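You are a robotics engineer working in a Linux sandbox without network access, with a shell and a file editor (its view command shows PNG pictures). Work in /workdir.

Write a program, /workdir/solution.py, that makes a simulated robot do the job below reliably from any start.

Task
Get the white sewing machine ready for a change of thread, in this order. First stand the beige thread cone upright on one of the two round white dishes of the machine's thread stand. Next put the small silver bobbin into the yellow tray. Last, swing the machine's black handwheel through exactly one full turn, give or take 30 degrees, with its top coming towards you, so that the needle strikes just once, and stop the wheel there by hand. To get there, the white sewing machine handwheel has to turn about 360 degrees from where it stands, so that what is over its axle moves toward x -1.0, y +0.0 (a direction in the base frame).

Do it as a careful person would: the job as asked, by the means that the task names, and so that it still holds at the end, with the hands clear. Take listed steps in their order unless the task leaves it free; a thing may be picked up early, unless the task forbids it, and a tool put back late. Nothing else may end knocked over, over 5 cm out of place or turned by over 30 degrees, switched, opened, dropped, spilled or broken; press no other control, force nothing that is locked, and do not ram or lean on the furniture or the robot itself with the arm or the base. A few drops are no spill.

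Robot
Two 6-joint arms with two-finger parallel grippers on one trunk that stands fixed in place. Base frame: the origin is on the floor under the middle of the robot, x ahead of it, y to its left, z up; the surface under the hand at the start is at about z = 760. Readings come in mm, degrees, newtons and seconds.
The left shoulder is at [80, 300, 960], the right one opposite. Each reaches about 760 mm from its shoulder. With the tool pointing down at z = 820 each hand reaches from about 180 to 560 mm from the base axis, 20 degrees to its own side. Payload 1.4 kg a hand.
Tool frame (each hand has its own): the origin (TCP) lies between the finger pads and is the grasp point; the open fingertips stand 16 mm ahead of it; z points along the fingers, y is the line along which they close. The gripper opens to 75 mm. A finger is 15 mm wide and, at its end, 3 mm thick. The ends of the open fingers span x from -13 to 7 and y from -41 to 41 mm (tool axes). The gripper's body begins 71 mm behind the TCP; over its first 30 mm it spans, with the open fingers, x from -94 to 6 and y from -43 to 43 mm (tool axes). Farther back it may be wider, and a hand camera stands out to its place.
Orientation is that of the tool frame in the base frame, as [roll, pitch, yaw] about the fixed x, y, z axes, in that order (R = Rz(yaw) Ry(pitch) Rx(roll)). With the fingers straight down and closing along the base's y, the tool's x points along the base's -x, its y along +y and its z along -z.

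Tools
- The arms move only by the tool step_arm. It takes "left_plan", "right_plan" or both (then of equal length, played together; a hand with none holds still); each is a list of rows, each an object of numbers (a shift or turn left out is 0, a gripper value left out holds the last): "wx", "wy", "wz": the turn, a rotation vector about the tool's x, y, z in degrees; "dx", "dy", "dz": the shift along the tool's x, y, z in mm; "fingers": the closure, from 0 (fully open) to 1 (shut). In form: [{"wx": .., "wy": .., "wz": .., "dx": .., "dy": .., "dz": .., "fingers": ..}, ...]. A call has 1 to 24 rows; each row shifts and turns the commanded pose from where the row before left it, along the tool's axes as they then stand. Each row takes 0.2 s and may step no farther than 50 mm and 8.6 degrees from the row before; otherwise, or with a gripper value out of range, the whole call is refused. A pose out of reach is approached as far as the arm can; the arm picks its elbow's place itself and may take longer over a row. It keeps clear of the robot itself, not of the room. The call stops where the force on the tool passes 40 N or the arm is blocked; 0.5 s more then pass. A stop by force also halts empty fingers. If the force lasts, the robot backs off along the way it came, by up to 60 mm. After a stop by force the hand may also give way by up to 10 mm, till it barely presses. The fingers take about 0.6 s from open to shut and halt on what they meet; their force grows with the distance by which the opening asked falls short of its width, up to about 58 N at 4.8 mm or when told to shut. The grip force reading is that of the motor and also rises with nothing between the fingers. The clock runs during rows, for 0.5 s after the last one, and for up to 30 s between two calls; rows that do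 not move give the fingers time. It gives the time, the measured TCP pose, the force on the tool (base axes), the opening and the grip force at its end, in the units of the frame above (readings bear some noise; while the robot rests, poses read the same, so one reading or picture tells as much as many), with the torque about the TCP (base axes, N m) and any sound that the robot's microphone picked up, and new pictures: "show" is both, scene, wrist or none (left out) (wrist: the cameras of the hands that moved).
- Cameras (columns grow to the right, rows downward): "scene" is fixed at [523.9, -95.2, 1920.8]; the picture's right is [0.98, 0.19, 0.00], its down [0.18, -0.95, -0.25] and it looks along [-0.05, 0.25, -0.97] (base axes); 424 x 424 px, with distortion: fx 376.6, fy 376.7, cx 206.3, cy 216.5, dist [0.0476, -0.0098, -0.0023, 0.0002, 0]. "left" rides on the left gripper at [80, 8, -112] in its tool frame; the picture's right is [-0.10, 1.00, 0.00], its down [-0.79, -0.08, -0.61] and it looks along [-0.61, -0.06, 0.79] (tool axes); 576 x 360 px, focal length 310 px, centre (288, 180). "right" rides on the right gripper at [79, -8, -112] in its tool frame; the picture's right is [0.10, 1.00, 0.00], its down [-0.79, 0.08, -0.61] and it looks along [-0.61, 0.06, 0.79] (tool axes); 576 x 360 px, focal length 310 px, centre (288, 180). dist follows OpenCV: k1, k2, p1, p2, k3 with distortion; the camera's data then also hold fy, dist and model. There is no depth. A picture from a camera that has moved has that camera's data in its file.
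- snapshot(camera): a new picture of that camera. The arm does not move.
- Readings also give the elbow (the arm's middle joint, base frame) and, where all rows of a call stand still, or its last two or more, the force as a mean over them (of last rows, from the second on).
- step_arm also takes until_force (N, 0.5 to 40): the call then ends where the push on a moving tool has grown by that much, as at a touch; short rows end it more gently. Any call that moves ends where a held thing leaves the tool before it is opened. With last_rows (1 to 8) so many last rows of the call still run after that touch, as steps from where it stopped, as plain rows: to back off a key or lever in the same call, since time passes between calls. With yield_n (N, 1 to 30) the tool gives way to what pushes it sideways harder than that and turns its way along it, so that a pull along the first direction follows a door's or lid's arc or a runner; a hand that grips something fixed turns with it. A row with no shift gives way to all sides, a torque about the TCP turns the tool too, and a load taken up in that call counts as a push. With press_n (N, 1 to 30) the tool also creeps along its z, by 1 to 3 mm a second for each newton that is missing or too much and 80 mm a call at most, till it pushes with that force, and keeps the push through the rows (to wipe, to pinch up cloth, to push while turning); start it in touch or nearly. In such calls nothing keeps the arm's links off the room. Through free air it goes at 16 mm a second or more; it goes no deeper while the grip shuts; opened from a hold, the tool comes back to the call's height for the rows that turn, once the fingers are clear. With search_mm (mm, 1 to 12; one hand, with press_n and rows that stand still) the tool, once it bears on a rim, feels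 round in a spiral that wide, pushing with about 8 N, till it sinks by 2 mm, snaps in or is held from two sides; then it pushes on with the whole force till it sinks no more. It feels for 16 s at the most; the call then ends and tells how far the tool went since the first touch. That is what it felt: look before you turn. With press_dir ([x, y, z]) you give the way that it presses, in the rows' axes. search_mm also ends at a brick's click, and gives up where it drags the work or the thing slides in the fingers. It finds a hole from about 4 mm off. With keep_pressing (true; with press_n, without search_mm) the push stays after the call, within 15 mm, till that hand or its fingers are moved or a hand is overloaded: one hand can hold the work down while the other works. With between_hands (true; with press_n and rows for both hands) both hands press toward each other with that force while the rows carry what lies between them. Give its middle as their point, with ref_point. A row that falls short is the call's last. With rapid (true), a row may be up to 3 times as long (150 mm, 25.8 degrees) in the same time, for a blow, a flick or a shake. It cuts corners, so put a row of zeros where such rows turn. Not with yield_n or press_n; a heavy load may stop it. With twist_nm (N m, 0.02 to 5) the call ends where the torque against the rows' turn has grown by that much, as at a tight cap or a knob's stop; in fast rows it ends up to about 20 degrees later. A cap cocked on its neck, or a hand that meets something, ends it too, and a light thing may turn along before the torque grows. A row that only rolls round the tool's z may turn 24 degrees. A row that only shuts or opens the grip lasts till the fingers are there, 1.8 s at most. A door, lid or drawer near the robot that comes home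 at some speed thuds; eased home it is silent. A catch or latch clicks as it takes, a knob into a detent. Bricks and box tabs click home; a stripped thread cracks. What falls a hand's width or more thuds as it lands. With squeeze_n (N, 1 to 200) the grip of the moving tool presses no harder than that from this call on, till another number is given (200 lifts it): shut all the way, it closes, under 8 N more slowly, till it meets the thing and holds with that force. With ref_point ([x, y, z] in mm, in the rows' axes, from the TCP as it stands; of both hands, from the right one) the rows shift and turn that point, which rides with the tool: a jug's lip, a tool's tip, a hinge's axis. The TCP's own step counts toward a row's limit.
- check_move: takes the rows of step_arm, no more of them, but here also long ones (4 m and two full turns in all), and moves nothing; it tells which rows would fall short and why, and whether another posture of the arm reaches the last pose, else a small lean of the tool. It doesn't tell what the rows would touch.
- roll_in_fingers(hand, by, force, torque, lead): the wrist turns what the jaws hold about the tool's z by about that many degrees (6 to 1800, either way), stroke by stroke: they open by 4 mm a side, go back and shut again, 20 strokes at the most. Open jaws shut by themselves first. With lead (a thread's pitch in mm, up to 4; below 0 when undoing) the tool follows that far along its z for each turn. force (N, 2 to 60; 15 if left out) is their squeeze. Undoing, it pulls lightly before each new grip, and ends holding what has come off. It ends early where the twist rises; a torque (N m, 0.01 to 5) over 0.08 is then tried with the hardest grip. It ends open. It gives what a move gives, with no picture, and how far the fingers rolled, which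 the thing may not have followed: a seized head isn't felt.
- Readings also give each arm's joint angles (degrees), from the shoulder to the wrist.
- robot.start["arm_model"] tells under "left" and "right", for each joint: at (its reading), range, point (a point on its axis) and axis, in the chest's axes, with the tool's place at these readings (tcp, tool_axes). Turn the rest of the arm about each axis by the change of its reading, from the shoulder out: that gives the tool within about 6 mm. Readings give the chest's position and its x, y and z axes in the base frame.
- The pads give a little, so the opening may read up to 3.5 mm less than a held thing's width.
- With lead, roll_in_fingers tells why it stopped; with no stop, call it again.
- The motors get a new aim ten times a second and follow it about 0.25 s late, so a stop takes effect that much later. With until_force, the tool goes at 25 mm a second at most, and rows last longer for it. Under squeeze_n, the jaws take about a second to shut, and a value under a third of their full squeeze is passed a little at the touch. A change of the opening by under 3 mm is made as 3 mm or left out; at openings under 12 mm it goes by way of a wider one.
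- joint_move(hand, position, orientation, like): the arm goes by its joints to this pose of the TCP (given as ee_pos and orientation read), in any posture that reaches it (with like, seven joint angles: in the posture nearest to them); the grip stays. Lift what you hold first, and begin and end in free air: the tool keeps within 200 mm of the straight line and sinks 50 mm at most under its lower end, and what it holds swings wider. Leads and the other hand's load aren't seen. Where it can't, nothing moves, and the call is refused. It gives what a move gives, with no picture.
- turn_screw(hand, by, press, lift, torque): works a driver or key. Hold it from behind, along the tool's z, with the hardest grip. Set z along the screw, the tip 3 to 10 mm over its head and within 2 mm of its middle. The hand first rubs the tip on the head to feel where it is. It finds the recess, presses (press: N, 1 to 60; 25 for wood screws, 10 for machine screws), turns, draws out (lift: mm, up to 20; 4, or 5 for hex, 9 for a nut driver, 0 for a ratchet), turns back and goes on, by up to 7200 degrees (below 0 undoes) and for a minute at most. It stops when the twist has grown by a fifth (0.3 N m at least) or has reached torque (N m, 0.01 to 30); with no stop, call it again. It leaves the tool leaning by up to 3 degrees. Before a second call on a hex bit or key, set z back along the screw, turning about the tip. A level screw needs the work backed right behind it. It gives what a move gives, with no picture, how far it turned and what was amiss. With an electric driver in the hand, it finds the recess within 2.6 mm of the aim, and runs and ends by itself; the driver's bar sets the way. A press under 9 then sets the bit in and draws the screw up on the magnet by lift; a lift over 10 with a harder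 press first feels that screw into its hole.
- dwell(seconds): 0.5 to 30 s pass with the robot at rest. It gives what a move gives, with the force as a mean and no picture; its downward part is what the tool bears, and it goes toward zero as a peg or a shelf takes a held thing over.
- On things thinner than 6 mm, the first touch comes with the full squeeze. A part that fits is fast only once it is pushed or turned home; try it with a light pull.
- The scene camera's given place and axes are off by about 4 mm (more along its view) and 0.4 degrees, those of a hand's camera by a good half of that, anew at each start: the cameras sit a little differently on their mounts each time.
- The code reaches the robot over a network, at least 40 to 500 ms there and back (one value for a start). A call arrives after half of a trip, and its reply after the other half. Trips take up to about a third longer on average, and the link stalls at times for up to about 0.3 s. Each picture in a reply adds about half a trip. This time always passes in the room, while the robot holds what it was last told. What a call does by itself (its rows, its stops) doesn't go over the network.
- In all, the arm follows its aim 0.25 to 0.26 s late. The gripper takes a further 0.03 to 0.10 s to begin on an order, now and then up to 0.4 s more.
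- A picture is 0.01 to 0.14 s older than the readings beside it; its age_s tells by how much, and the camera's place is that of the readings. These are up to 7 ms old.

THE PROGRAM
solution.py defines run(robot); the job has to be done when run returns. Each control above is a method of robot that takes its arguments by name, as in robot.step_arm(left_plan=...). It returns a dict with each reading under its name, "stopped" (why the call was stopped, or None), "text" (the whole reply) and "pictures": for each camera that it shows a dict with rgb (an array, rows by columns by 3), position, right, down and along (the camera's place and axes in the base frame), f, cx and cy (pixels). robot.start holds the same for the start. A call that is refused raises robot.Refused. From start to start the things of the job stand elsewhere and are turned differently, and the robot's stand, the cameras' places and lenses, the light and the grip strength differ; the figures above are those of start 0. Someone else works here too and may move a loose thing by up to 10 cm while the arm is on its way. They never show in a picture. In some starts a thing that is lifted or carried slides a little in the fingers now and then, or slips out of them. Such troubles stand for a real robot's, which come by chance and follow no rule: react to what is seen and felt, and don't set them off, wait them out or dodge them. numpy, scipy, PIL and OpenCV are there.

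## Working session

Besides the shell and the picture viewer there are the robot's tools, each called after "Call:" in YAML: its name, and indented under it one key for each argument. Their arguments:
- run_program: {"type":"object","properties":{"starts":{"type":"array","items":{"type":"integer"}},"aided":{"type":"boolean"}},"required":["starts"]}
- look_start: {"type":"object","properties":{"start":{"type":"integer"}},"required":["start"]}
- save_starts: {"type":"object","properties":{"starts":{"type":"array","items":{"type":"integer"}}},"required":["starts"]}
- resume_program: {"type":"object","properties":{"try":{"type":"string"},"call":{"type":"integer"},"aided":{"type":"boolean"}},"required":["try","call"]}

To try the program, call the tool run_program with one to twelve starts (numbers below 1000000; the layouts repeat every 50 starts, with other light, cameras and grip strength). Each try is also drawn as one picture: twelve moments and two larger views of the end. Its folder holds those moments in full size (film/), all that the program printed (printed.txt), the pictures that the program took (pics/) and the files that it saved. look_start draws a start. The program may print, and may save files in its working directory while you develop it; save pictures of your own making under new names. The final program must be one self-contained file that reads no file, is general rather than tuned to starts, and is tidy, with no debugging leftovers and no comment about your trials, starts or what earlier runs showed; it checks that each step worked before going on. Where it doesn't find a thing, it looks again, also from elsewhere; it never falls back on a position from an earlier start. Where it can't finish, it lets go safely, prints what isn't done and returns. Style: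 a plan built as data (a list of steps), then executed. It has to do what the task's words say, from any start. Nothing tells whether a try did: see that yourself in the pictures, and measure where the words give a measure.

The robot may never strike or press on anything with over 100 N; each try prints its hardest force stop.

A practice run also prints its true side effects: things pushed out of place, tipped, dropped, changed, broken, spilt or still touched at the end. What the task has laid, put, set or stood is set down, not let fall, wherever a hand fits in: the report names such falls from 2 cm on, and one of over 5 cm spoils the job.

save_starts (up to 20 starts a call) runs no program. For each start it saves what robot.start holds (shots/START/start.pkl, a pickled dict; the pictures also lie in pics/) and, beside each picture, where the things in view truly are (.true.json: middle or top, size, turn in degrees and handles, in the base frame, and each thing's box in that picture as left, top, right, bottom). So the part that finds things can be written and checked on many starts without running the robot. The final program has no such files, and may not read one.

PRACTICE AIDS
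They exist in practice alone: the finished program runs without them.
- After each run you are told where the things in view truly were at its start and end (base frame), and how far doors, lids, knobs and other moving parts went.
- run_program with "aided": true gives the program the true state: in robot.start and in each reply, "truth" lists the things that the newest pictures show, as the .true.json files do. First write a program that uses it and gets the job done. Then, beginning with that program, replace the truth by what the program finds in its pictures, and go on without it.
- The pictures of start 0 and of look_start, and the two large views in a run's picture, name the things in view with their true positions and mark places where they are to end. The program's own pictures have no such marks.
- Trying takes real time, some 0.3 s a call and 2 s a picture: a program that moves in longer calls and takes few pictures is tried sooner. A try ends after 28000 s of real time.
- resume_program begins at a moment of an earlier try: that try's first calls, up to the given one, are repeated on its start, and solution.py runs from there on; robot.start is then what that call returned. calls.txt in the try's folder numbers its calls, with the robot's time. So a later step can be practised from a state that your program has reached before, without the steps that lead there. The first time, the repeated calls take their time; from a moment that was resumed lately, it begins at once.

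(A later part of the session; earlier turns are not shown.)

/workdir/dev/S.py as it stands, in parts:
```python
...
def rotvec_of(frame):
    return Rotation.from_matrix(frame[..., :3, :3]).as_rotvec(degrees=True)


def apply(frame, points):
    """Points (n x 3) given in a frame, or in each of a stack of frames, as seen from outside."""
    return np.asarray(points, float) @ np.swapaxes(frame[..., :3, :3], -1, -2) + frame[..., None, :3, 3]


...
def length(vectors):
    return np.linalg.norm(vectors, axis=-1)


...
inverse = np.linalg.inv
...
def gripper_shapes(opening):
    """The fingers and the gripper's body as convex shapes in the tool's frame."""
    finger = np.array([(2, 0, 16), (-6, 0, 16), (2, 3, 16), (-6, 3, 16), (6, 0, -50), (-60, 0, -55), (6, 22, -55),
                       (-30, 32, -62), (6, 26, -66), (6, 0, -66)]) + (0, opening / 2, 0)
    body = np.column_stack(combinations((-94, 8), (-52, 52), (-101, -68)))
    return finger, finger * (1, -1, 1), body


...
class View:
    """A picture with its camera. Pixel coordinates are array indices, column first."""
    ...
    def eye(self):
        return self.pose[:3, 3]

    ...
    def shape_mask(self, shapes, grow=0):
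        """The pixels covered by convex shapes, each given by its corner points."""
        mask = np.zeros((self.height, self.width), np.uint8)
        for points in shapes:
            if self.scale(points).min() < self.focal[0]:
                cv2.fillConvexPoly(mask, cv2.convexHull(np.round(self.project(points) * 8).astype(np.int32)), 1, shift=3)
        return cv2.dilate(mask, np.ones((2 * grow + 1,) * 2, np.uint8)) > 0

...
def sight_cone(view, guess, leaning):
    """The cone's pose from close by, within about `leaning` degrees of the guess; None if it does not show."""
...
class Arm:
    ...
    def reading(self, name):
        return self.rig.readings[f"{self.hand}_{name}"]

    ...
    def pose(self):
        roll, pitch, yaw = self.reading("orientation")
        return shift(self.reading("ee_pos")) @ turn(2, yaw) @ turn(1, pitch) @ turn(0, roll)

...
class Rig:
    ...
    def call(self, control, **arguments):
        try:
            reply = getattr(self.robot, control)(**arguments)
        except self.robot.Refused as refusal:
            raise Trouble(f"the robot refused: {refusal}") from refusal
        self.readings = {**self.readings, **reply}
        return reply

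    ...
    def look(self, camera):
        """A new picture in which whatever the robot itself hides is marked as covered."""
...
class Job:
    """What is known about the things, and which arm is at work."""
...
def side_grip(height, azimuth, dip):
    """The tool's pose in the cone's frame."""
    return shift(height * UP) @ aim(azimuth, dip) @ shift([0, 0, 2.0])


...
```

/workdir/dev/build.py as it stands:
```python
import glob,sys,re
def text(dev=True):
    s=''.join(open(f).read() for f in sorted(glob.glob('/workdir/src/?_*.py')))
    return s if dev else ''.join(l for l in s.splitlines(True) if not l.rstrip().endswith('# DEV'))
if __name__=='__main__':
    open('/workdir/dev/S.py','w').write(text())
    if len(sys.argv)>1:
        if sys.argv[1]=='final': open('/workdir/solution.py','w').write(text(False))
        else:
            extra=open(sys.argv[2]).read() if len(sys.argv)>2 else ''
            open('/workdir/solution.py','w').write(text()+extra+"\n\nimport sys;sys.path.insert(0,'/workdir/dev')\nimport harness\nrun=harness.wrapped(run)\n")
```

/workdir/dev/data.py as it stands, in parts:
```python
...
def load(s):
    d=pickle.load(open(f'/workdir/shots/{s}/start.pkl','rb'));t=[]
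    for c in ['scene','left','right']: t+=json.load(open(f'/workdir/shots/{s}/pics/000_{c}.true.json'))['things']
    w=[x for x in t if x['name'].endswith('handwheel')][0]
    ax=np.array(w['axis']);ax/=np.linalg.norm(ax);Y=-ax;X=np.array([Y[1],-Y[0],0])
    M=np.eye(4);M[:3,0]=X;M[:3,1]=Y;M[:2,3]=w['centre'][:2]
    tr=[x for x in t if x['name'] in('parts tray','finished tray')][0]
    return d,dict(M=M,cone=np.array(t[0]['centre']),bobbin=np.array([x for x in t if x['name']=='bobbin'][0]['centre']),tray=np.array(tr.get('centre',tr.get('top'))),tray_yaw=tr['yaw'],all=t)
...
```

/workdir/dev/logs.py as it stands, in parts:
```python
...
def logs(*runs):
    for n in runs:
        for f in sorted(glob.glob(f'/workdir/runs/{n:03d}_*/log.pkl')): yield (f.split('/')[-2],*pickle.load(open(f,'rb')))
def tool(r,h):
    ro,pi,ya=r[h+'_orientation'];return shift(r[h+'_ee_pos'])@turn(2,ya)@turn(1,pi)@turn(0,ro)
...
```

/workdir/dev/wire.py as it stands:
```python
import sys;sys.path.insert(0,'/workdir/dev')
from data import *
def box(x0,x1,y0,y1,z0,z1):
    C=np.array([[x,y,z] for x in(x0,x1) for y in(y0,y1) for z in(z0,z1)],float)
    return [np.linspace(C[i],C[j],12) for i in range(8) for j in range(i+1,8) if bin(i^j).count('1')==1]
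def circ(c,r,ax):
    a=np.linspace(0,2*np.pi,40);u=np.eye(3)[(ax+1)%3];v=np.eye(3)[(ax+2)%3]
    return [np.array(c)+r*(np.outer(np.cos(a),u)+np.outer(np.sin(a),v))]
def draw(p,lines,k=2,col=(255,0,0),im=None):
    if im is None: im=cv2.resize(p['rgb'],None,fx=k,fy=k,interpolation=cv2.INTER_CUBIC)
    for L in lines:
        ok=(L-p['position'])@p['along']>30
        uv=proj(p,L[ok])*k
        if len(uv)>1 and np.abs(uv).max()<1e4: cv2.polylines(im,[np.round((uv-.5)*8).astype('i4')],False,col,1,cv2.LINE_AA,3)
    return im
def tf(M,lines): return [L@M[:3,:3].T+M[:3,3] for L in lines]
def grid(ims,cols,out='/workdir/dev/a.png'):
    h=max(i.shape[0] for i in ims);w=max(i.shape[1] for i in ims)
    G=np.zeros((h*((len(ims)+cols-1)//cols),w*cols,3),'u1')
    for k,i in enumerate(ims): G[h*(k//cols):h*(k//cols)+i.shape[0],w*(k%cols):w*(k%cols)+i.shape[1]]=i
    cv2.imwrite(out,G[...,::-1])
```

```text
truly, at the end (base frame, mm): thread cone middle [298.0, -781.0, 1039.0], turned -52.0 degrees; white sewing machine thread stand top [380.0, -765.0, 966.0], turned -180.0 degrees; bobbin middle [549.0, -341.0, 789.0], turned -86.0 degrees; finished tray top [553.0, -350.0, 783.0], turned 1.0 degrees; white sewing machine handwheel middle [551.0, -535.0, 1005.0], turned to 366.6 degrees (shut 0.0, open 360.0); oil can middle [0.0, -500.0, 853.0], turned 40.0 degrees; seam tape roll middle [120.0, -550.0, 766.0], turned 0.0 degrees; thread cone middle [303.0, -388.0, 802.0], turned 90.0 degrees; thread cone middle [100.0, -700.0, 833.0], turned -63.0 degrees; thread cone middle [-20.0, -680.0, 833.0], turned 91.0 degrees; cross screwdriver middle [185.0, -720.0, 772.0], turned 90.0 degrees; notepad middle [-140.0, -420.0, 764.0], turned 10.0 degrees; thread cone middle [100.0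, -870.0, 845.0], turned 127.0 degrees
truly, parts that move: white sewing machine handwheel turns from 0 (shut) to 360 (open) degrees: -0 at the start, -0 to 366.6 on the way, 366.6 at the end; white sewing machine stitch dial turns from 0 (shut) to 180 (open) degrees: 90 at the start, 90 to 90 on the way, 90 at the end; white sewing machine reverse lever turns from 0 (shut) to 30 (open) degrees: 0 at the start, 0 to 0 on the way, 0 at the end; white sewing machine table power switch turns from 0 (shut) to 90 (open) degrees: 0 at the start, 0 to 0 on the way, 0 at the end; white sewing machine bobbin cover slides from 0 (shut) to 70 (open) mm: 0 at the start, 0 to 0 on the way, 0 at the end
pick up the thread cone: stopped in row 5 (right hand): the held thing left the tool; the commanded pose is now the measured one
stand the cone on a dish: stopped in row 19 (right hand): the held thing left the tool; the commanded pose is now the measured one
pick up the thread cone: the cone has slid to the edge of the fingers
Done.

start 1008: the program ran to its end; ended at 201 s after 139 calls; force stops 0; side effects: none; picture: runs/038_start1008/film.png
truly, at the start (base frame, mm): thread cone middle [636.0, -85.0, 853.0], turned -117.0 degrees; white sewing machine thread stand top [739.0, -343.0, 966.0], turned -135.0 degrees; bobbin middle [542.0, -103.0, 785.0], turned -1.0 degrees; finished tray top [630.0, 168.0, 783.0], turned -152.0 degrees; white sewing machine handwheel middle [697.0, -60.0, 1005.0], turned to -0.0 degrees (shut 0.0, open 360.0); thread cone middle [290.0, -247.0, 845.0], turned 132.0 degrees; seam tape roll middle [403.0, -375.0, 766.0], turned 45.0 degrees; oil can middle [283.0, -425.0, 853.0], turned 85.0 degrees; thread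 cone middle [495.0, -495.0, 833.0], turned -18.0 degrees; cross screwdriver middle [569.0, -449.0, 772.0], turned 135.0 degrees; thread cone middle [396.0, -566.0, 833.0], turned 136.0 degrees; parts tray middle [630.0, 168.0, 789.0], turned -152.0 degrees; white sewing machine table power switch middle [456.0, 67.0, 685.0], turned to 0.0 degrees (shut 0.0, open 90.0); notepad middle [127.0, -467.0, 764.0], turned 55.0 degrees; thread cone middle [615.0, -615.0, 845.0], turned 172.0 degrees; white sewing machine reverse lever middle [711.0, 64.0, 855.0], turned to 0.0 degrees (shut 0.0, open 30.0)
truly, at the end (base frame, mm): thread cone middle [679.0, -408.0, 1039.0], turned -148.0 degrees; white sewing machine thread stand top [739.0, -343.0, 966.0], turned -135.0 degrees; bobbin middle [627.0, 177.0, 789.0], turned -15.0 degrees; finished tray top [632.0, 165.0, 783.0], turned -151.0 degrees; white sewing machine handwheel middle [697.0, -60.0, 1005.0], turned to 361.4 degrees (shut 0.0, open 360.0); thread cone middle [290.0, -247.0, 845.0], turned 132.0 degrees; oil can middle [283.0, -425.0, 853.0], turned 85.0 degrees; seam tape roll middle [403.0, -375.0, 766.0], turned 45.0 degrees; notepad middle [127.0, -467.0, 764.0], turned 55.0 degrees; thread cone middle [396.0, -566.0, 833.0], turned 136.0 degrees; thread cone middle [495.0, -495.0, 833.0], turned -18.0 degrees; cross screwdriver middle [569.0, -449.0, 772.0], turned 135.0 degrees; tape measure middle [290.0, -700.0, 793.0], turned 75.0 degrees
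truly, parts that move: white sewing machine handwheel turns from 0 (shut) to 360 (open) degrees: -0 at the start, -0 to 361.4 on the way, 361.4 at the end; white sewing machine table power switch turns from 0 (shut) to 90 (open) degrees: 0 at the start, 0 to 0 on the way, 0 at the end; white sewing machine reverse lever turns from 0 (shut) to 30 (open) degrees: 0 at the start, 0 to 0 on the way, 0 at the end; white sewing machine stitch dial turns from 0 (shut) to 180 (open) degrees: 90 at the start, 90 to 90 on the way, 90 at the end; white sewing machine bobbin cover slides from 0 (shut) to 70 (open) mm: 0 at the start, 0 to 0 on the way, 0 at the end
Done.

start 1042: the program ran to its end; ended at 333 s after 181 calls; force stops 0; side effects: cone tipped; picture: runs/038_start1042/film.png
truly, at the start (base frame, mm): thread cone middle [568.0, 187.0, 853.0], turned 109.0 degrees; white sewing machine thread stand top [765.0, 80.0, 966.0], turned -90.0 degrees; bobbin middle [380.0, 166.0, 785.0], turned -50.0 degrees; finished tray top [327.0, 414.0, 783.0], turned 79.0 degrees; white sewing machine handwheel middle [535.0, 251.0, 1005.0], turned to -0.0 degrees (shut 0.0, open 360.0); oil can middle [500.0, -300.0, 853.0], turned 130.0 degrees; thread cone middle [380.0, -170.0, 845.0], turned 177.0 degrees; parts tray middle [327.0, 414.0, 789.0], turned 79.0 degrees; white sewing machine reverse lever middle [457.0, 348.0, 855.0], turned to 0.0 degrees (shut 0.0, open 30.0); white sewing machine stitch dial middle [465.0, 335.0, 930.0], turned to 90.0 degrees (shut 0.0, open 180.0); notepad middle [420.0, -440.0, 764.0], turned 100.0 degrees; seam tape roll middle [550.0, -180.0, 766.0], turned 90.0 degrees; white sewing machine table power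 switch middle [275.0, 170.0, 685.0], turned to 0.0 degrees (shut 0.0, open 90.0); thread cone middle [680.0, -320.0, 833.0], turned -179.0 degrees; thread cone middle [700.0, -200.0, 833.0], turned 27.0 degrees; white sewing machine bobbin cover middle [535.0, 553.0, 799.0], slid to 0.0 (shut 0.0, open 70.0)
truly, at the end (base frame, mm): thread cone middle [936.0, 260.0, 802.0], turned 137.0 degrees; white sewing machine thread stand top [765.0, 80.0, 966.0], turned -90.0 degrees; bobbin middle [380.0, 166.0, 785.0], turned -50.0 degrees; finished tray top [327.0, 414.0, 783.0], turned 79.0 degrees; white sewing machine handwheel middle [535.0, 251.0, 1005.0], turned to -0.0 degrees (shut 0.0, open 360.0); parts tray middle [327.0, 414.0, 789.0], turned 79.0 degrees; white sewing machine stitch dial middle [465.0, 335.0, 930.0], turned to 90.0 degrees (shut 0.0, open 180.0); thread cone middle [380.0, -170.0, 845.0], turned 177.0 degrees; white sewing machine reverse lever middle [457.0, 348.0, 855.0], turned to 0.0 degrees (shut 0.0, open 30.0); oil can middle [500.0, -300.0, 853.0], turned 130.0 degrees; notepad middle [420.0, -440.0, 764.0], turned 100.0 degrees; white sewing machine bobbin cover middle [535.0, 553.0, 799.0], slid to 0.0 (shut 0.0, open 70.0); white sewing machine foot lifter middle [496.0, 715.0, 912.0], turned to -0.0 degrees (shut 0.0, open 60.0); seam tape roll middle [550.0, -180.0, 766.0], turned 90.0 degrees; white sewing machine table power switch middle [275.0, 170.0, 685.0], turned to 0.0 degrees (shut 0.0, open 90.0)
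truly, parts that move: white sewing machine handwheel turns from 0 (shut) to 360 (open) degrees: -0 at the start, -0 to -0 on the way, -0 at the end; white sewing machine reverse lever turns from 0 (shut) to 30 (open) degrees: 0 at the start, 0 to 0 on the way, 0 at the end; white sewing machine stitch dial turns from 0 (shut) to 180 (open) degrees: 90 at the start, 90 to 90 on the way, 90 at the end; white sewing machine table power switch turns from 0 (shut) to 90 (open) degrees: 0 at the start, 0 to 0 on the way, 0 at the end; white sewing machine bobbin cover slides from 0 (shut) to 70 (open) mm: 0 at the start, 0 to 0 on the way, 0 at the end; white sewing machine foot lifter turns from 0 (shut) to 60 (open) degrees: -0 at the start, -0 to -0 on the way, -0 at the end; white sewing machine presser foot slides from 0 (shut) to 18 (open) mm: -0 at the start, -0 to -0 on the way, -0 at the end
pick up the thread cone: stopped in row 3 (left hand): the held thing left the tool; the commanded pose is now the measured one
stand the cone on a dish: the cone is not where it seemed to be
pick up the thread cone: the cone shows nowhere
pick up the thread cone: the cone shows nowhere
pick up the thread cone: the cone shows nowhere
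pick up the thread cone: the cone shows nowhere
pick up the thread cone: the cone shows nowhere
pick up the thread cone: the cone shows nowhere
pick up the thread cone: the cone shows nowhere
Not done: pick up the thread cone; stand the cone on a dish; pick up the bobbin; lay the bobbin in the tray; turn the handwheel once
```

View /workdir/runs/038_start1042/film.png

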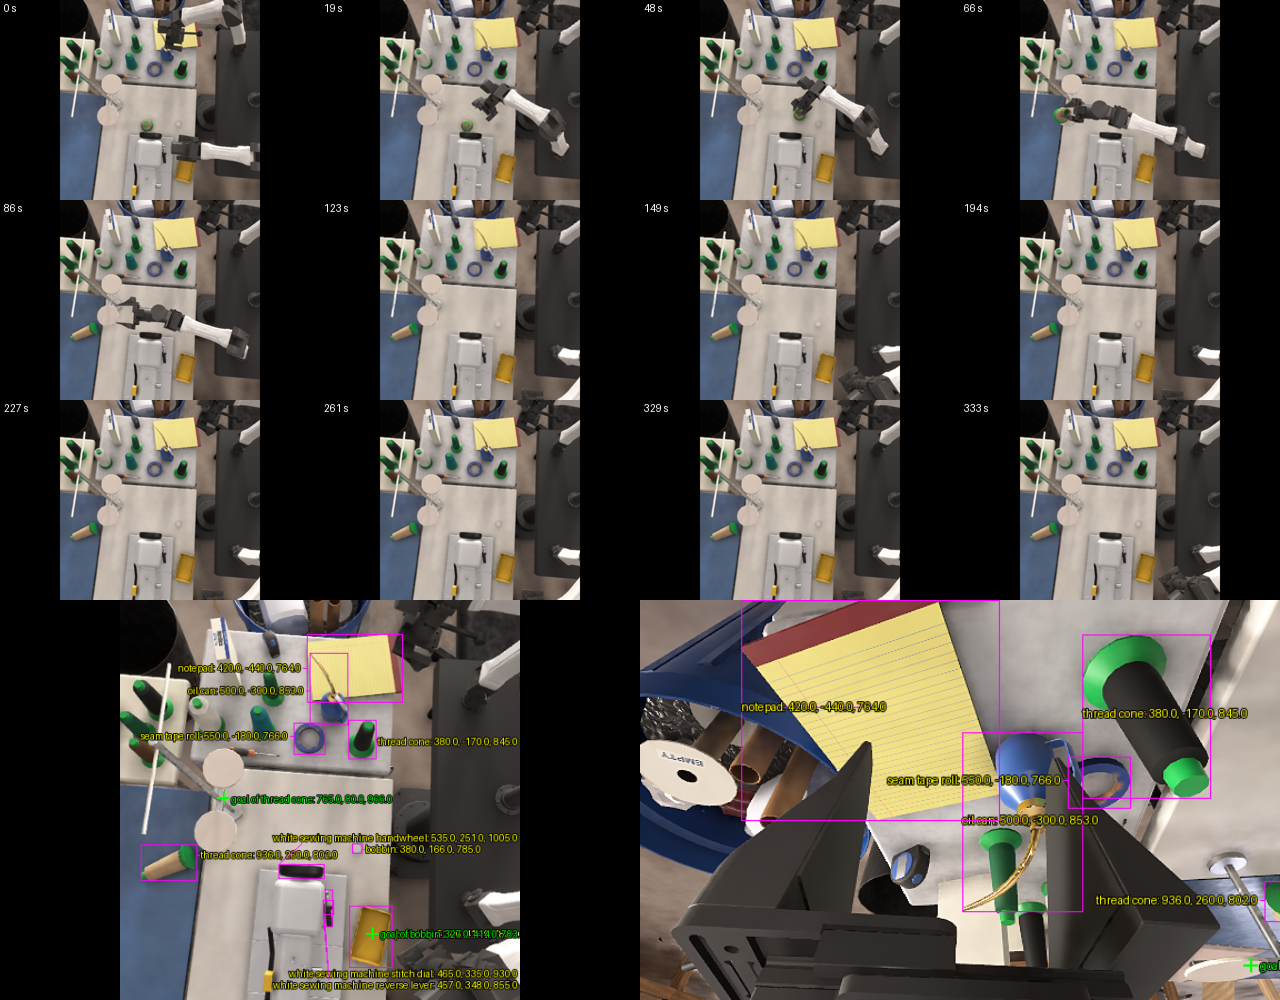

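```bash
cd /workdir; ls runs/038_start1042/pics | grep png | tr '\n' ' '; echo; sed -n 18,80p runs/038_start1042/calls.txt | tr '\n' ';'; python dev/build.py dev
```

```text
000_left.png 000_right.png 000_scene.png 001_scene.png 005_scene.png 010_scene.png 012_left.png 014_left.png 019_left.png 023_left.png 032_scene.png 033_scene.png 039_left.png 047_left.png 061_left.png 064_scene.png 068_scene.png 072_right.png 076_right.png 081_left.png 085_left.png 088_scene.png 090_scene.png 093_right.png 097_right.png 102_left.png 106_left.png 109_scene.png 111_scene.png 114_right.png 118_right.png 123_left.png 126_left.png 129_scene.png 131_scene.png 134_right.png 138_right.png 143_left.png 146_left.png 149_scene.png 151_scene.png 154_right.png 157_right.png 162_left.png 166_left.png 169_scene.png 171_scene.png 174_right.png 177_right.png 182_left.png 185_left.png 188_scene.png 190_scene.png 193_right.png 196_right.png 201_left.png 204_left.png 207_scene.png 209_scene.png 
18 34.8 s step_arm;19 35.0 s snapshot;20 36.6 s step_arm;21 38.4 s step_arm;22 40.3 s step_arm;23 41.2 s step_arm;24 43.5 s dwell;25 47.6 s step_arm;26 47.9 s snapshot;27 48.5 s snapshot;28 56.1 s step_arm;29 57.2 s step_arm;30 58.3 s step_arm;31 59.3 s step_arm;32 59.5 s snapshot;33 61.1 s step_arm;34 63.1 s step_arm;35 64.3 s step_arm;36 65.2 s step_arm;37 66.2 s step_arm;38 66.4 s snapshot;39 68.2 s step_arm;40 69.4 s step_arm;41 70.5 s step_arm;42 71.7 s step_arm;43 72.8 s step_arm;44 74.1 s step_arm;45 75.4 s step_arm;46 76.9 s step_arm;47 78.0 s step_arm;48 83.4 s step_arm;49 83.7 s snapshot;50 85.0 s step_arm;51 86.2 s step_arm;52 86.4 s snapshot;53 94.0 s step_arm;54 95.8 s step_arm;55 96.0 s snapshot;56 101.8 s step_arm;57 102.8 s step_arm;58 103.0 s snapshot;59 107.2 s step_arm;60 108.1 s step_arm;61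 108.3 s snapshot;62 114.9 s step_arm;63 118.5 s step_arm;64 119.4 s step_arm;65 119.6 s snapshot;66 122.8 s step_arm;67 123.8 s step_arm;68 124.0 s snapshot;69 125.2 s step_arm;70 126.1 s step_arm;71 126.3 s snapshot;72 129.7 s step_arm;73 130.0 s snapshot;74 135.6 s step_arm;75 136.5 s step_arm;76 136.8 s snapshot;77 140.7 s step_arm;78 141.7 s step_arm;79 141.9 s snapshot;80 148.5 s step_arm;
```

Call:
run_program:
  starts: [1042]
  aided: true

```text
start 1042: the program ran to its end; ended at 250 s after 161 calls; force stops 0; side effects: none; picture: runs/039_start1042/film.png
truly, at the start (base frame, mm): thread cone middle [568.0, 187.0, 853.0], turned 109.0 degrees; white sewing machine thread stand top [765.0, 80.0, 966.0], turned -90.0 degrees; bobbin middle [380.0, 166.0, 785.0], turned -50.0 degrees; finished tray top [327.0, 414.0, 783.0], turned 79.0 degrees; white sewing machine handwheel middle [535.0, 251.0, 1005.0], turned to -0.0 degrees (shut 0.0, open 360.0); oil can middle [500.0, -300.0, 853.0], turned 130.0 degrees; thread cone middle [380.0, -170.0, 845.0], turned 177.0 degrees; parts tray middle [327.0, 414.0, 789.0], turned 79.0 degrees; white sewing machine reverse lever middle [457.0, 348.0, 855.0], turned to 0.0 degrees (shut 0.0, open 30.0); white sewing machine stitch dial middle [465.0, 335.0, 930.0], turned to 90.0 degrees (shut 0.0, open 180.0); notepad middle [420.0, -440.0, 764.0], turned 100.0 degrees; seam tape roll middle [550.0, -180.0, 766.0], turned 90.0 degrees; white sewing machine table power switch middle [275.0, 170.0, 685.0], turned to 0.0 degrees (shut 0.0, open 90.0); thread cone middle [680.0, -320.0, 833.0], turned -179.0 degrees; thread cone middle [700.0, -200.0, 833.0], turned 27.0 degrees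; white sewing machine bobbin cover middle [535.0, 553.0, 799.0], slid to 0.0 (shut 0.0, open 70.0)
truly, at the end (base frame, mm): thread cone middle [767.0, 168.0, 1039.0], turned 65.0 degrees; white sewing machine thread stand top [765.0, 80.0, 966.0], turned -90.0 degrees; bobbin middle [322.0, 412.0, 789.0], turned -26.0 degrees; finished tray top [327.0, 414.0, 783.0], turned 79.0 degrees; white sewing machine handwheel middle [535.0, 251.0, 1005.0], turned to 358.6 degrees (shut 0.0, open 360.0); parts tray middle [327.0, 414.0, 789.0], turned 79.0 degrees; white sewing machine stitch dial middle [465.0, 335.0, 930.0], turned to 90.0 degrees (shut 0.0, open 180.0); thread cone middle [380.0, -170.0, 845.0], turned 177.0 degrees; white sewing machine reverse lever middle [457.0, 348.0, 855.0], turned to 0.0 degrees (shut 0.0, open 30.0); oil can middle [500.0, -300.0, 853.0], turned 130.0 degrees; notepad middle [420.0, -440.0, 764.0], turned 100.0 degrees; seam tape roll middle [550.0, -180.0, 766.0], turned 90.0 degrees; white sewing machine presser foot middle [543.0, 660.0, 831.0], slid to -0.0 (shut 0.0, open 18.0)
truly, parts that move: white sewing machine handwheel turns from 0 (shut) to 360 (open) degrees: -0 at the start, -0 to 358.6 on the way, 358.6 at the end; white sewing machine reverse lever turns from 0 (shut) to 30 (open) degrees: 0 at the start, 0 to 0 on the way, 0 at the end; white sewing machine stitch dial turns from 0 (shut) to 180 (open) degrees: 90 at the start, 90 to 90 on the way, 90 at the end; white sewing machine table power switch turns from 0 (shut) to 90 (open) degrees: 0 at the start, 0 to 0 on the way, 0 at the end; white sewing machine bobbin cover slides from 0 (shut) to 70 (open) mm: 0 at the start, 0 to 0 on the way, 0 at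 the end; white sewing machine presser foot slides from 0 (shut) to 18 (open) mm: -0 at the start, -0 to -0 on the way, -0 at the end
Done.
```

```bash
cd /workdir; python - <<'EOF'
import cv2,numpy as np
d='/workdir/runs/038_start1042/pics/'
ims=[cv2.imread(d+n+'.png') for n in ('019_left','023_left','039_left','047_left','061_left','032_scene')]
ims[-1]=cv2.copyMakeBorder(ims[-1][:360],0,0,0,576-424,0)
cv2.imwrite('/workdir/dev/b.png',np.vstack([np.hstack(ims[:3]),np.hstack(ims[3:])]))
EOF
```

```text
(no output)
```

View /workdir/dev/b.png

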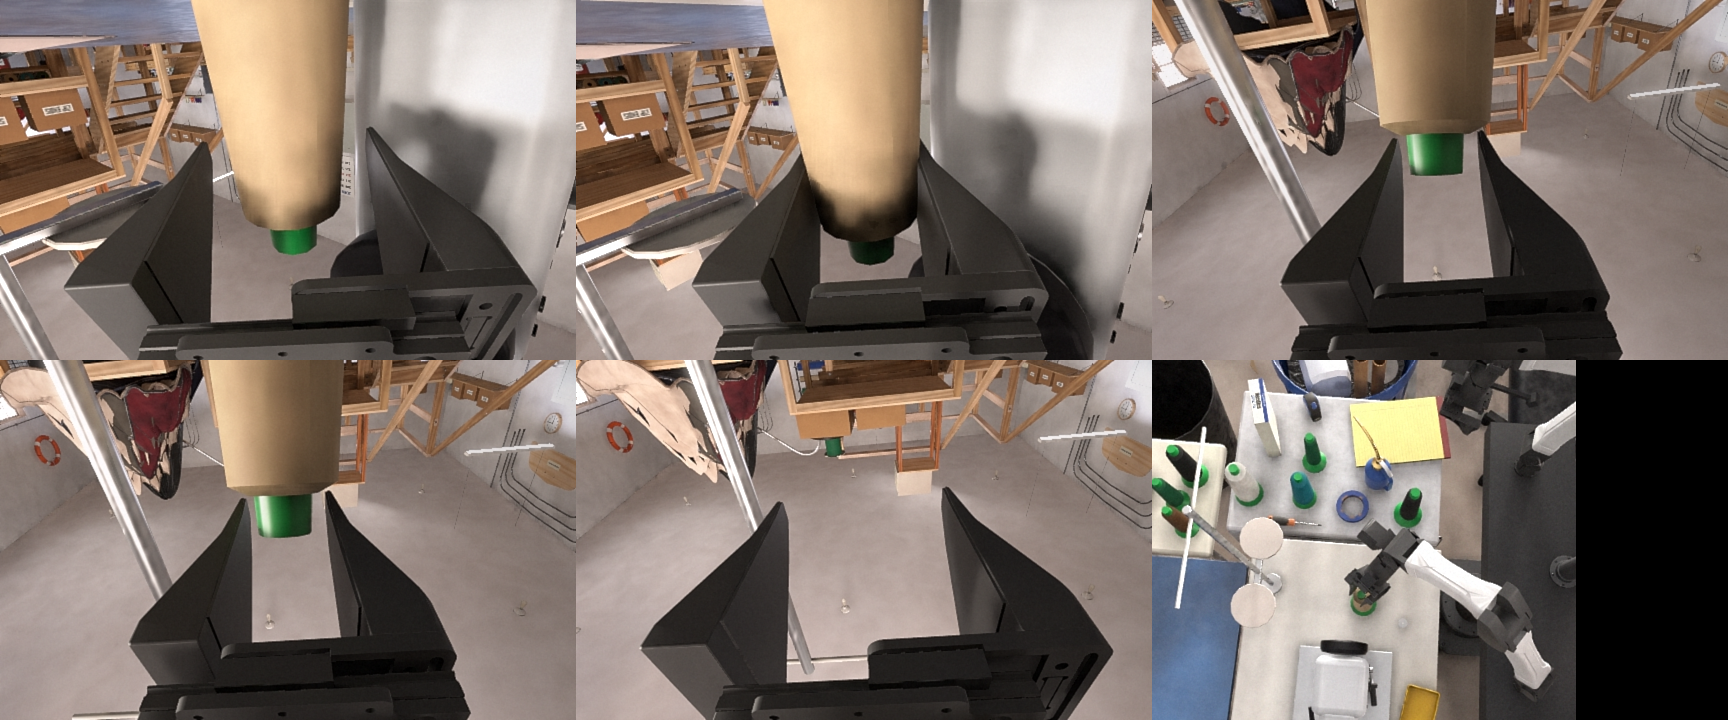

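```bash
cd /workdir; cat > dev/x_look.py <<'EOF'


def run(robot):
    job=Job(robot);rig=job.rig;arm=rig.arms['left']
    for k in range(2):
        v=rig.look('left');rig.look('scene')
        cs=[x for x in rig.readings.get('truth',[]) if x['name']=='thread cone']
        x=min(cs,key=lambda x:length(np.array(x['centre'])-arm.pose[:3,3]))
        print(arm.pose[:3,3],arm.reading('orientation'),arm.opening,arm.reading('grasp_force'),{k:x[k] for k in x if k not in('box',)},apply(inverse(arm.pose),[x['centre']]))
        rig.call('dwell',seconds=1.0)
EOF
python dev/build.py dev dev/x_look.py; sed -n '/^def sight_cone/,/^def /p' src/d_find.py; sed -n '/^def has_green_ends/,/^def /p' src/d_find.py; sed -n '/^def outline/,/^def /p' src/c_vision.py src/d_find.py
```

```text
def sight_cone(view, guess, leaning):
    """The cone's pose from close by, within about `leaning` degrees of the guess; None if it does not show."""
    steps = np.arange(-30.0, 31.0, 5.0)
    shifts = np.column_stack(combinations(steps, steps, steps[3:-3]))
    near = shift(shifts) @ guess
    starts, found = [guess, near[np.argmax(cone_likeness(view, near) - 0.001 * length(shifts))]], []
    labels = cv2.connectedComponents((view.channels["deep green"] > 0.5).astype(np.uint8))[1]
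    for label in np.flatnonzero(np.bincount(labels.ravel())[1:] > 150) + 1:
        rays = view.rays(np.argwhere(labels == label)[:, ::-1])
        middle = rays.mean(axis=0)
        sideways = np.cross(middle, guess[:3, 2])
        distance = 2 * CONE_TIP[0][1] / np.ptp(rays @ sideways / length(sideways))
        if 90 < distance < 420:
            starts.append(shift(view.eye + distance * middle - apply(guess, [(0, 0, 139)])[0]) @ guess)
    for pose in starts:
        inside = view.project(apply(pose, np.column_stack(combinations((-12, 0, 12), (-12, 0, 12), (70, 85, 100)))))
        inside = inside[view.shows(inside)]
        if len(inside) < 6 or sample(view.channels["beige"], inside).mean() < 0.4:
            continue
        hue = np.median(sample(view.channels["hue"], inside), axis=0)
        view.channels["thread"] = ramp(-length(blur(view.channels["hue"], 0.8) - hue), -0.14, -0.04)
        pose = fit_thing(view, CONE_PATCHES, pose, (12, 12, 12, *[leaning] * 3), (12, 8, 5), 120.0)[0]
        pose, share = fit_thing(view, CONE_PARTS, pose, (4, 4, 4, *[leaning / 2] * 3), (3, 2, 2), 120.0)
        if share > 0.55 and has_green_ends(view, pose):
            found.append((share, pose))
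    return max(found, key=lambda item: item[0])[1] if found else None


def find_tray(view, spots):
def has_green_ends(view, cone):
    """Whether the cone's tip or foot is green, unless both are out of the picture or behind the thread."""
    ends = apply(cone, rims(((145.0, 8.0), (6.0, 33.0)), 8))
    pixels, thread = view.project(ends), view.shape_mask([apply(cone, rims(CONE_THREAD))], 3)
    in_sight = view.shows(pixels) & (sample(thread.astype(np.float32), pixels) == 0)
    return view.values("deep green", ends, 0.0).max() > 0.3 or not in_sight.any()


def sight_cone(view, guess, leaning):
```

Call:
resume_program:
  try: "038_start1042"
  call: 22
  aided: true

```text
start 1042: the program ran to its end; ended at 45 s after 6 calls; force stops 0; side effects: cone is still touched; thread cone was let fall 2 cm into its place; picture: runs/040_start1042/film.png
truly, at the start (base frame, mm): thread cone middle [568.0, 187.0, 853.0], turned 109.0 degrees; white sewing machine thread stand top [765.0, 80.0, 966.0], turned -90.0 degrees; bobbin middle [380.0, 166.0, 785.0], turned -50.0 degrees; finished tray top [327.0, 414.0, 783.0], turned 79.0 degrees; white sewing machine handwheel middle [535.0, 251.0, 1005.0], turned to -0.0 degrees (shut 0.0, open 360.0); oil can middle [500.0, -300.0, 853.0], turned 130.0 degrees; thread cone middle [380.0, -170.0, 845.0], turned 177.0 degrees; parts tray middle [327.0, 414.0, 789.0], turned 79.0 degrees; white sewing machine reverse lever middle [457.0, 348.0, 855.0], turned to 0.0 degrees (shut 0.0, open 30.0); white sewing machine stitch dial middle [465.0, 335.0, 930.0], turned to 90.0 degrees (shut 0.0, open 180.0); notepad middle [420.0, -440.0, 764.0], turned 100.0 degrees; seam tape roll middle [550.0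, -180.0, 766.0], turned 90.0 degrees; white sewing machine table power switch middle [275.0, 170.0, 685.0], turned to 0.0 degrees (shut 0.0, open 90.0); thread cone middle [680.0, -320.0, 833.0], turned -179.0 degrees; thread cone middle [700.0, -200.0, 833.0], turned 27.0 degrees; white sewing machine bobbin cover middle [535.0, 553.0, 799.0], slid to 0.0 (shut 0.0, open 70.0)
truly, at the end (base frame, mm): thread cone middle [562.0, 181.0, 854.0], turned 109.0 degrees; white sewing machine thread stand top [765.0, 80.0, 966.0], turned -90.0 degrees; bobbin middle [380.0, 166.0, 785.0], turned -50.0 degrees; finished tray top [327.0, 414.0, 783.0], turned 79.0 degrees; white sewing machine handwheel middle [535.0, 251.0, 1005.0], turned to -0.0 degrees (shut 0.0, open 360.0); white sewing machine stitch dial middle [465.0, 335.0, 930.0], turned to 90.0 degrees (shut 0.0, open 180.0); white sewing machine reverse lever middle [457.0, 348.0, 855.0], turned to 0.0 degrees (shut 0.0, open 30.0); thread cone middle [380.0, -170.0, 845.0], turned 177.0 degrees; oil can middle [500.0, -300.0, 853.0], turned 130.0 degrees; notepad middle [420.0, -440.0, 764.0], turned 100.0 degrees; parts tray middle [327.0, 414.0, 789.0], turned 79.0 degrees; cross screwdriver middle [720.0, -115.0, 772.0], turned -180.0 degrees; seam tape roll middle [550.0, -180.0, 766.0], turned 90.0 degrees; thread cone middle [700.0, -200.0, 833.0], turned 27.0 degrees
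truly, parts that move: white sewing machine handwheel turns from 0 (shut) to 360 (open) degrees: -0 at the start, -0 to -0 on the way, -0 at the end; white sewing machine reverse lever turns from 0 (shut) to 30 (open) degrees: 0 at the start, 0 to 0 on the way, 0 at the end; white sewing machine stitch dial turns from 0 (shut) to 180 (open) degrees: 90 at the start, 90 to 90 on the way, 90 at the end; white sewing machine table power switch turns from 0 (shut) to 90 (open) degrees: 0 at the start, 0 to 0 on the way, 0 at the end; white sewing machine bobbin cover slides from 0 (shut) to 70 (open) mm: 0 at the start, 0 to 0 on the way, 0 at the end
[575.3 189.1 925.5] [-171.6, 74.3, -120.9] 37.1 26.9 {'name': 'thread cone', 'centre': [562.0, 181.0, 854.0], 'size': [76.0, 72.0, 147.0], 'yaw': 109.0, 'tilt': 1, 'foot_top_z': [780.0, 928.0]} [[72.6  8.1  5. ]]
[575.1 189.8 925.1] [-171.8, 74.3, -121.1] 37.1 27.5 {'name': 'thread cone', 'centre': [562.0, 181.0, 854.0], 'size': [76.0, 72.0, 147.0], 'yaw': 109.0, 'tilt': 1, 'foot_top_z': [780.0, 928.0]} [[72.3  7.4  4.5]]
```

```bash
cd /workdir/dev; cat > t_op.py <<'EOF'
from logs import *
for name,log,notes in logs(*map(int,sys.argv[1:])):
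    out=[]
    for i,t,k in notes:
        if t in('cone gripped','cone held'): out.append('%s%.1f'%(t[5],k['opening']))
        if t=='down' and k['opening']>30: out.append('d%.1f'%k['opening'])
        if t=='TROUBLE' and 'cone' in k['name']:
            r={}
            for j in range(i+1): r.update(log[j][2])
            out.append('T[%s op%.1f z%.0f]'%(k['what'][:22],r[k['hand']+'_opening'],r[k['hand']+'_ee_pos'][2]))
    g=[float(o[1:]) for o in out if o[0] in 'ghd']
    if g and (np.ptp(g)>0.8 or any(o[0]=='T' for o in out)): print(name,*out)
EOF
python t_op.py 21 22 23 24 26 28 29 30 31 32 33 39; cat x_fault.py; python - <<'EOF'
import sys;sys.path.insert(0,'/workdir/dev')
from logs import *
import json
for n in ('023','039','047'):
    d='/workdir/runs/038_start1042/pics/'+n+'_left'
    p=json.load(open(d+'.json'));p['rgb']=cv2.imread(d+'.png')[:,:,::-1].copy()
    v=View(p)
    C=np.eye(4);C[:3,0]=[-0.10,1.0,0];C[:3,1]=[-.79,-.08,-.61];C[:3,2]=[-.61,-.06,.79];C[:3,3]=[80,8,-112]
    T=v.pose@inverse(C);u,_,w=np.linalg.svd(T[:3,:3]);T[:3,:3]=u@w
    v.covered|=v.shape_mask([apply(T,x) for x in gripper_shapes(37.)],8)
    hold=inverse(side_grip(108,0,15))
    for l in (6.,20.):
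        s=sight_cone(v,T@hold,l)
        print(n,l,T[:3,3],None if s is None else ((inverse(s)@T)[:3,3],rotvec_of(inverse(T)@s@inverse(hold))))
EOF
```

```text
021_start2 g43.6 h43.6 h42.7 d42.7
023_start8 g42.3 h42.3 h40.9 d40.9
024_start16 g41.7 h41.7 h39.8 d39.8
026_start42 g43.5 h37.4 T[stopped in row 9 (left op0.0 z988] g44.5 h44.5 h44.5 d44.5
028_start1 g41.6 h41.6 T[FAULT cone op0.0 z1003] g43.4 h42.7 h42.7 d41.6
028_start2 g43.5 h43.5 T[FAULT cone op0.0 z1007] T[the cone is not where  op74.8 z852] T[the cone is not where  op74.8 z853] T[the cone is not where  op74.8 z852] T[the cone is not where  op74.8 z850] T[the cone is not where  op74.8 z848] T[the cone is not where  op74.8 z851] T[the cone is not where  op74.8 z850]
028_start4 g42.3 h42.3 T[FAULT cone op0.0 z995] g42.6 h42.6 h42.6 d42.6
028_start5 g43.2 h43.2 T[FAULT cone op0.0 z1003] g42.6 h42.6 h42.6 d42.6
029_start2 g42.7 h42.7 T[stopped in row 11 (rig op11.6 z941] g44.4 h44.3 h43.8 d43.8
030_start2 g43.6 h43.6 T[FAULT cone op0.0 z1014] g47.7 T[stopped in row 9 (righ op0.0 z878] g47.7 h47.7 h47.3 d47.3
030_start6 g44.4 h44.4 T[FAULT cone op0.0 z1015] T[neither arm reaches th op0.0 z1031] T[neither arm reaches th op0.0 z1030] T[neither arm reaches th op0.0 z1030] T[neither arm reaches th op0.0 z1030] T[neither arm reaches th op0.0 z1030] T[the cone is not where  op75.0 z892] T[the cone is not where  op75.0 z890]
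030_start7 g43.7 h43.7 T[FAULT cone op0.0 z1023] g43.4 h43.4 h43.4 d43.4
030_start9 g43.5 h43.5 T[FAULT cone op0.0 z1013] T[the cone is not where  op74.9 z923] T[the cone is not where  op74.9 z923] T[the cone is not where  op74.9 z921] T[the cone is not where  op74.9 z923] T[the cone is not where  op74.9 z921] T[the cone is not where  op74.9 z925] T[the cone is not where  op74.9 z925]
031_start1 g42.0 h42.0 d42.0 T[FAULT cone op74.9 z869] g47.6 h47.6 d46.5 g47.2 h47.2 h47.2 d47.2
031_start10 g44.0 h44.0 d44.0 T[FAULT cone op74.8 z874] g47.4 h47.4 h47.4 d47.4
031_start37 g42.2 h42.2 d42.2 T[FAULT cone op74.7 z869] g45.9 T[stopped in row 9 (righ op0.0 z852] g46.2 T[stopped in row 9 (righ op0.0 z852] g48.8 h48.8 T[stopped in row 8 (left op13.3 z861] g45.9 h40.7 h40.7 d40.3
032_start241 g43.3 h43.3 h42.4 d42.2
033_start252 g42.0 h42.0 h42.0 h40.9 d40.9
033_start255 g42.9 h42.9 h42.3 d42.0
039_start1042 g43.5 h43.5 h42.6 d42.6


_done=set()
def _rng(job): return np.random.default_rng(int(abs(job.rig.robot.start['left_ee_pos'][0]*1000+job.rig.robot.start['right_ee_pos'][1]*77)))
def _tip(job):
    if 'cone' in _done: return stand_cone(job)
    _done.add('cone');arm=job.arm;g=_rng(job)
    for k in range(20):
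        a=g.uniform(0,360);axis=np.array([np.cos(np.radians(a)),np.sin(np.radians(a)),0])
        p=shift(arm.aimed[:3,3]+22*UP)@twist(52*axis)@shift(-arm.aimed[:3,3])@arm.aimed
        if job.rig.room_now().ease(arm.hand,p[None,None],WIDEST)[0]>0.1: break
    print('FAULT tip axis',round(a))
    arm.slide(p);arm.fingers(WIDEST);job.rig.call('dwell',seconds=2.0)
    arm.slide(backed(arm.aimed,10,70),push=np.zeros(3));arm.fingers(0.0)
    raise Trouble('FAULT cone')
def _drop(job):
    if 'bobbin' in _done: return lay_bobbin(job)
    _done.add('bobbin');arm=job.arm;g=_rng(job)
    arm.slide(arm.aimed@turn(0,g.uniform(-15,15)));arm.fingers(40.0);arm.fingers(0.0)
    raise Trouble('FAULT bobbin')
PLAN[2]=PLAN[2]._replace(actions=(_tip,survey))
PLAN[4]=PLAN[4]._replace(actions=(_drop,survey))
PLAN.pop()
del PLAN[3:]
023 6.0 [579.7 194.6 883.4] (array([  3.5,  -0.2, 105.3]), array([-2.1,  0.5, -0.9]))
023 20.0 [579.7 194.6 883.4] (array([  3.8,  -0.3, 105.7]), array([-2.7,  0.1, -1.1]))
039 6.0 [ 753.9  169.  1112.1] (array([  3.3,   0.7, 148.2]), array([-1.2, -3.5,  2.6]))
039 20.0 [ 753.9  169.  1112.1] (array([  0.4,   0.5, 147.8]), array([-8.3, -1.2,  0.3]))
047 6.0 [ 740.8  170.3 1152.4] (array([  4.7,   0.3, 148.8]), array([-1.3, -0.4,  1.4]))
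047 20.0 [ 740.8  170.3 1152.4] (array([  4.6,  -0.2, 148.6]), array([-7.3, -0.9, -0.4]))
```

Call:
resume_program:
  try: "038_start1042"
  call: 38
  aided: true

```text
start 1042: the program ran to its end; ended at 72 s after 6 calls; force stops 0; side effects: cone is still touched; picture: runs/041_start1042/film.png
truly, at the start (base frame, mm): thread cone middle [568.0, 187.0, 853.0], turned 109.0 degrees; white sewing machine thread stand top [765.0, 80.0, 966.0], turned -90.0 degrees; bobbin middle [380.0, 166.0, 785.0], turned -50.0 degrees; finished tray top [327.0, 414.0, 783.0], turned 79.0 degrees; white sewing machine handwheel middle [535.0, 251.0, 1005.0], turned to -0.0 degrees (shut 0.0, open 360.0); oil can middle [500.0, -300.0, 853.0], turned 130.0 degrees; thread cone middle [380.0, -170.0, 845.0], turned 177.0 degrees; parts tray middle [327.0, 414.0, 789.0], turned 79.0 degrees; white sewing machine reverse lever middle [457.0, 348.0, 855.0], turned to 0.0 degrees (shut 0.0, open 30.0); white sewing machine stitch dial middle [465.0, 335.0, 930.0], turned to 90.0 degrees (shut 0.0, open 180.0); notepad middle [420.0, -440.0, 764.0], turned 100.0 degrees; seam tape roll middle [550.0, -180.0, 766.0], turned 90.0 degrees; white sewing machine table power switch middle [275.0, 170.0, 685.0], turned to 0.0 degrees (shut 0.0, open 90.0); thread cone middle [680.0, -320.0, 833.0], turned -179.0 degrees; thread cone middle [700.0, -200.0, 833.0], turned 27.0 degrees; white sewing machine bobbin cover middle [535.0, 553.0, 799.0], slid to 0.0 (shut 0.0, open 70.0)
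truly, at the end (base frame, mm): thread cone middle [752.0, 171.0, 1089.0], turned 66.0 degrees; white sewing machine thread stand top [765.0, 80.0, 966.0], turned -90.0 degrees; finished tray top [327.0, 414.0, 783.0], turned 79.0 degrees; white sewing machine handwheel middle [535.0, 251.0, 1005.0], turned to -0.0 degrees (shut 0.0, open 360.0); thread cone middle [380.0, -170.0, 845.0], turned 177.0 degrees; oil can middle [500.0, -300.0, 853.0], turned 130.0 degrees; notepad middle [420.0, -440.0, 764.0], turned 100.0 degrees; white sewing machine stitch dial middle [465.0, 335.0, 930.0], turned to 90.0 degrees (shut 0.0, open 180.0); seam tape roll middle [550.0, -180.0, 766.0], turned 90.0 degrees; white sewing machine reverse lever middle [457.0, 348.0, 855.0], turned to 0.0 degrees (shut 0.0, open 30.0)
truly, parts that move: white sewing machine handwheel turns from 0 (shut) to 360 (open) degrees: -0 at the start, -0 to -0 on the way, -0 at the end; white sewing machine reverse lever turns from 0 (shut) to 30 (open) degrees: 0 at the start, 0 to 0 on the way, 0 at the end; white sewing machine stitch dial turns from 0 (shut) to 180 (open) degrees: 90 at the start, 90 to 90 on the way, 90 at the end; white sewing machine table power switch turns from 0 (shut) to 90 (open) degrees: 0 at the start, 0 to 0 on the way, 0 at the end; white sewing machine bobbin cover slides from 0 (shut) to 70 (open) mm: 0 at the start, 0 to 0 on the way, 0 at the end
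[ 739.7  170.5 1153.3] [-144.5, 83.8, -144.1] 36.8 27.0 {'name': 'thread cone', 'centre': [753.0, 171.0, 1089.0], 'size': [76.0, 72.0, 147.0], 'yaw': 66.0, 'tilt': 25, 'foot_top_z': [1001.0, 1177.0]} [[62.7  4.4 18.9]]
[ 739.8  170.5 1153.3] [-144.4, 83.9, -144.0] 36.8 27.3 {'name': 'thread cone', 'centre': [752.0, 171.0, 1089.0], 'size': [76.0, 72.0, 147.0], 'yaw': 66.0, 'tilt': 24, 'foot_top_z': [1001.0, 1177.0]} [[62.9  4.4 17.7]]
```

```bash
cd /workdir/dev; cat > t_pin.py <<'EOF'
from logs import *
P=[]
for name,log,notes in logs(*map(int,sys.argv[1:])):
    for i,t,k in notes:
        if t=='cone held' and k['seen'] is not None:
            r={}
            for j in range(i+1): r.update(log[j][2])
            p=(inverse(k['seen'])@tool(r,k['hand']))[:3,3];P.append((length(p[:2]),p[2]))
            if length(p[:2])>11 or p[2]>116: print(name,i,p,k['opening'],r[k['hand']+'_ee_pos'][2])
P=np.array(P);print(len(P),np.percentile(P,[5,50,90,99],axis=0))
EOF
python t_pin.py 21 22 23 24 26 28 29 30 31 32 33 39
```

```text
023_start8 26 [  0.6   0.9 116.2] 40.9 1106.5
026_start42 30 [  3.9   0.5 146.2] 37.4 925.7
031_start37 158 [-27.   0.  83.] 40.7 856.0
031_start37 163 [-27.4   0.2  81. ] 40.7 1083.4
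135 [[  0.9  83.6]
 [  2.4 106.4]
 [  4.7 108.4]
 [ 20.9 114.8]]
```

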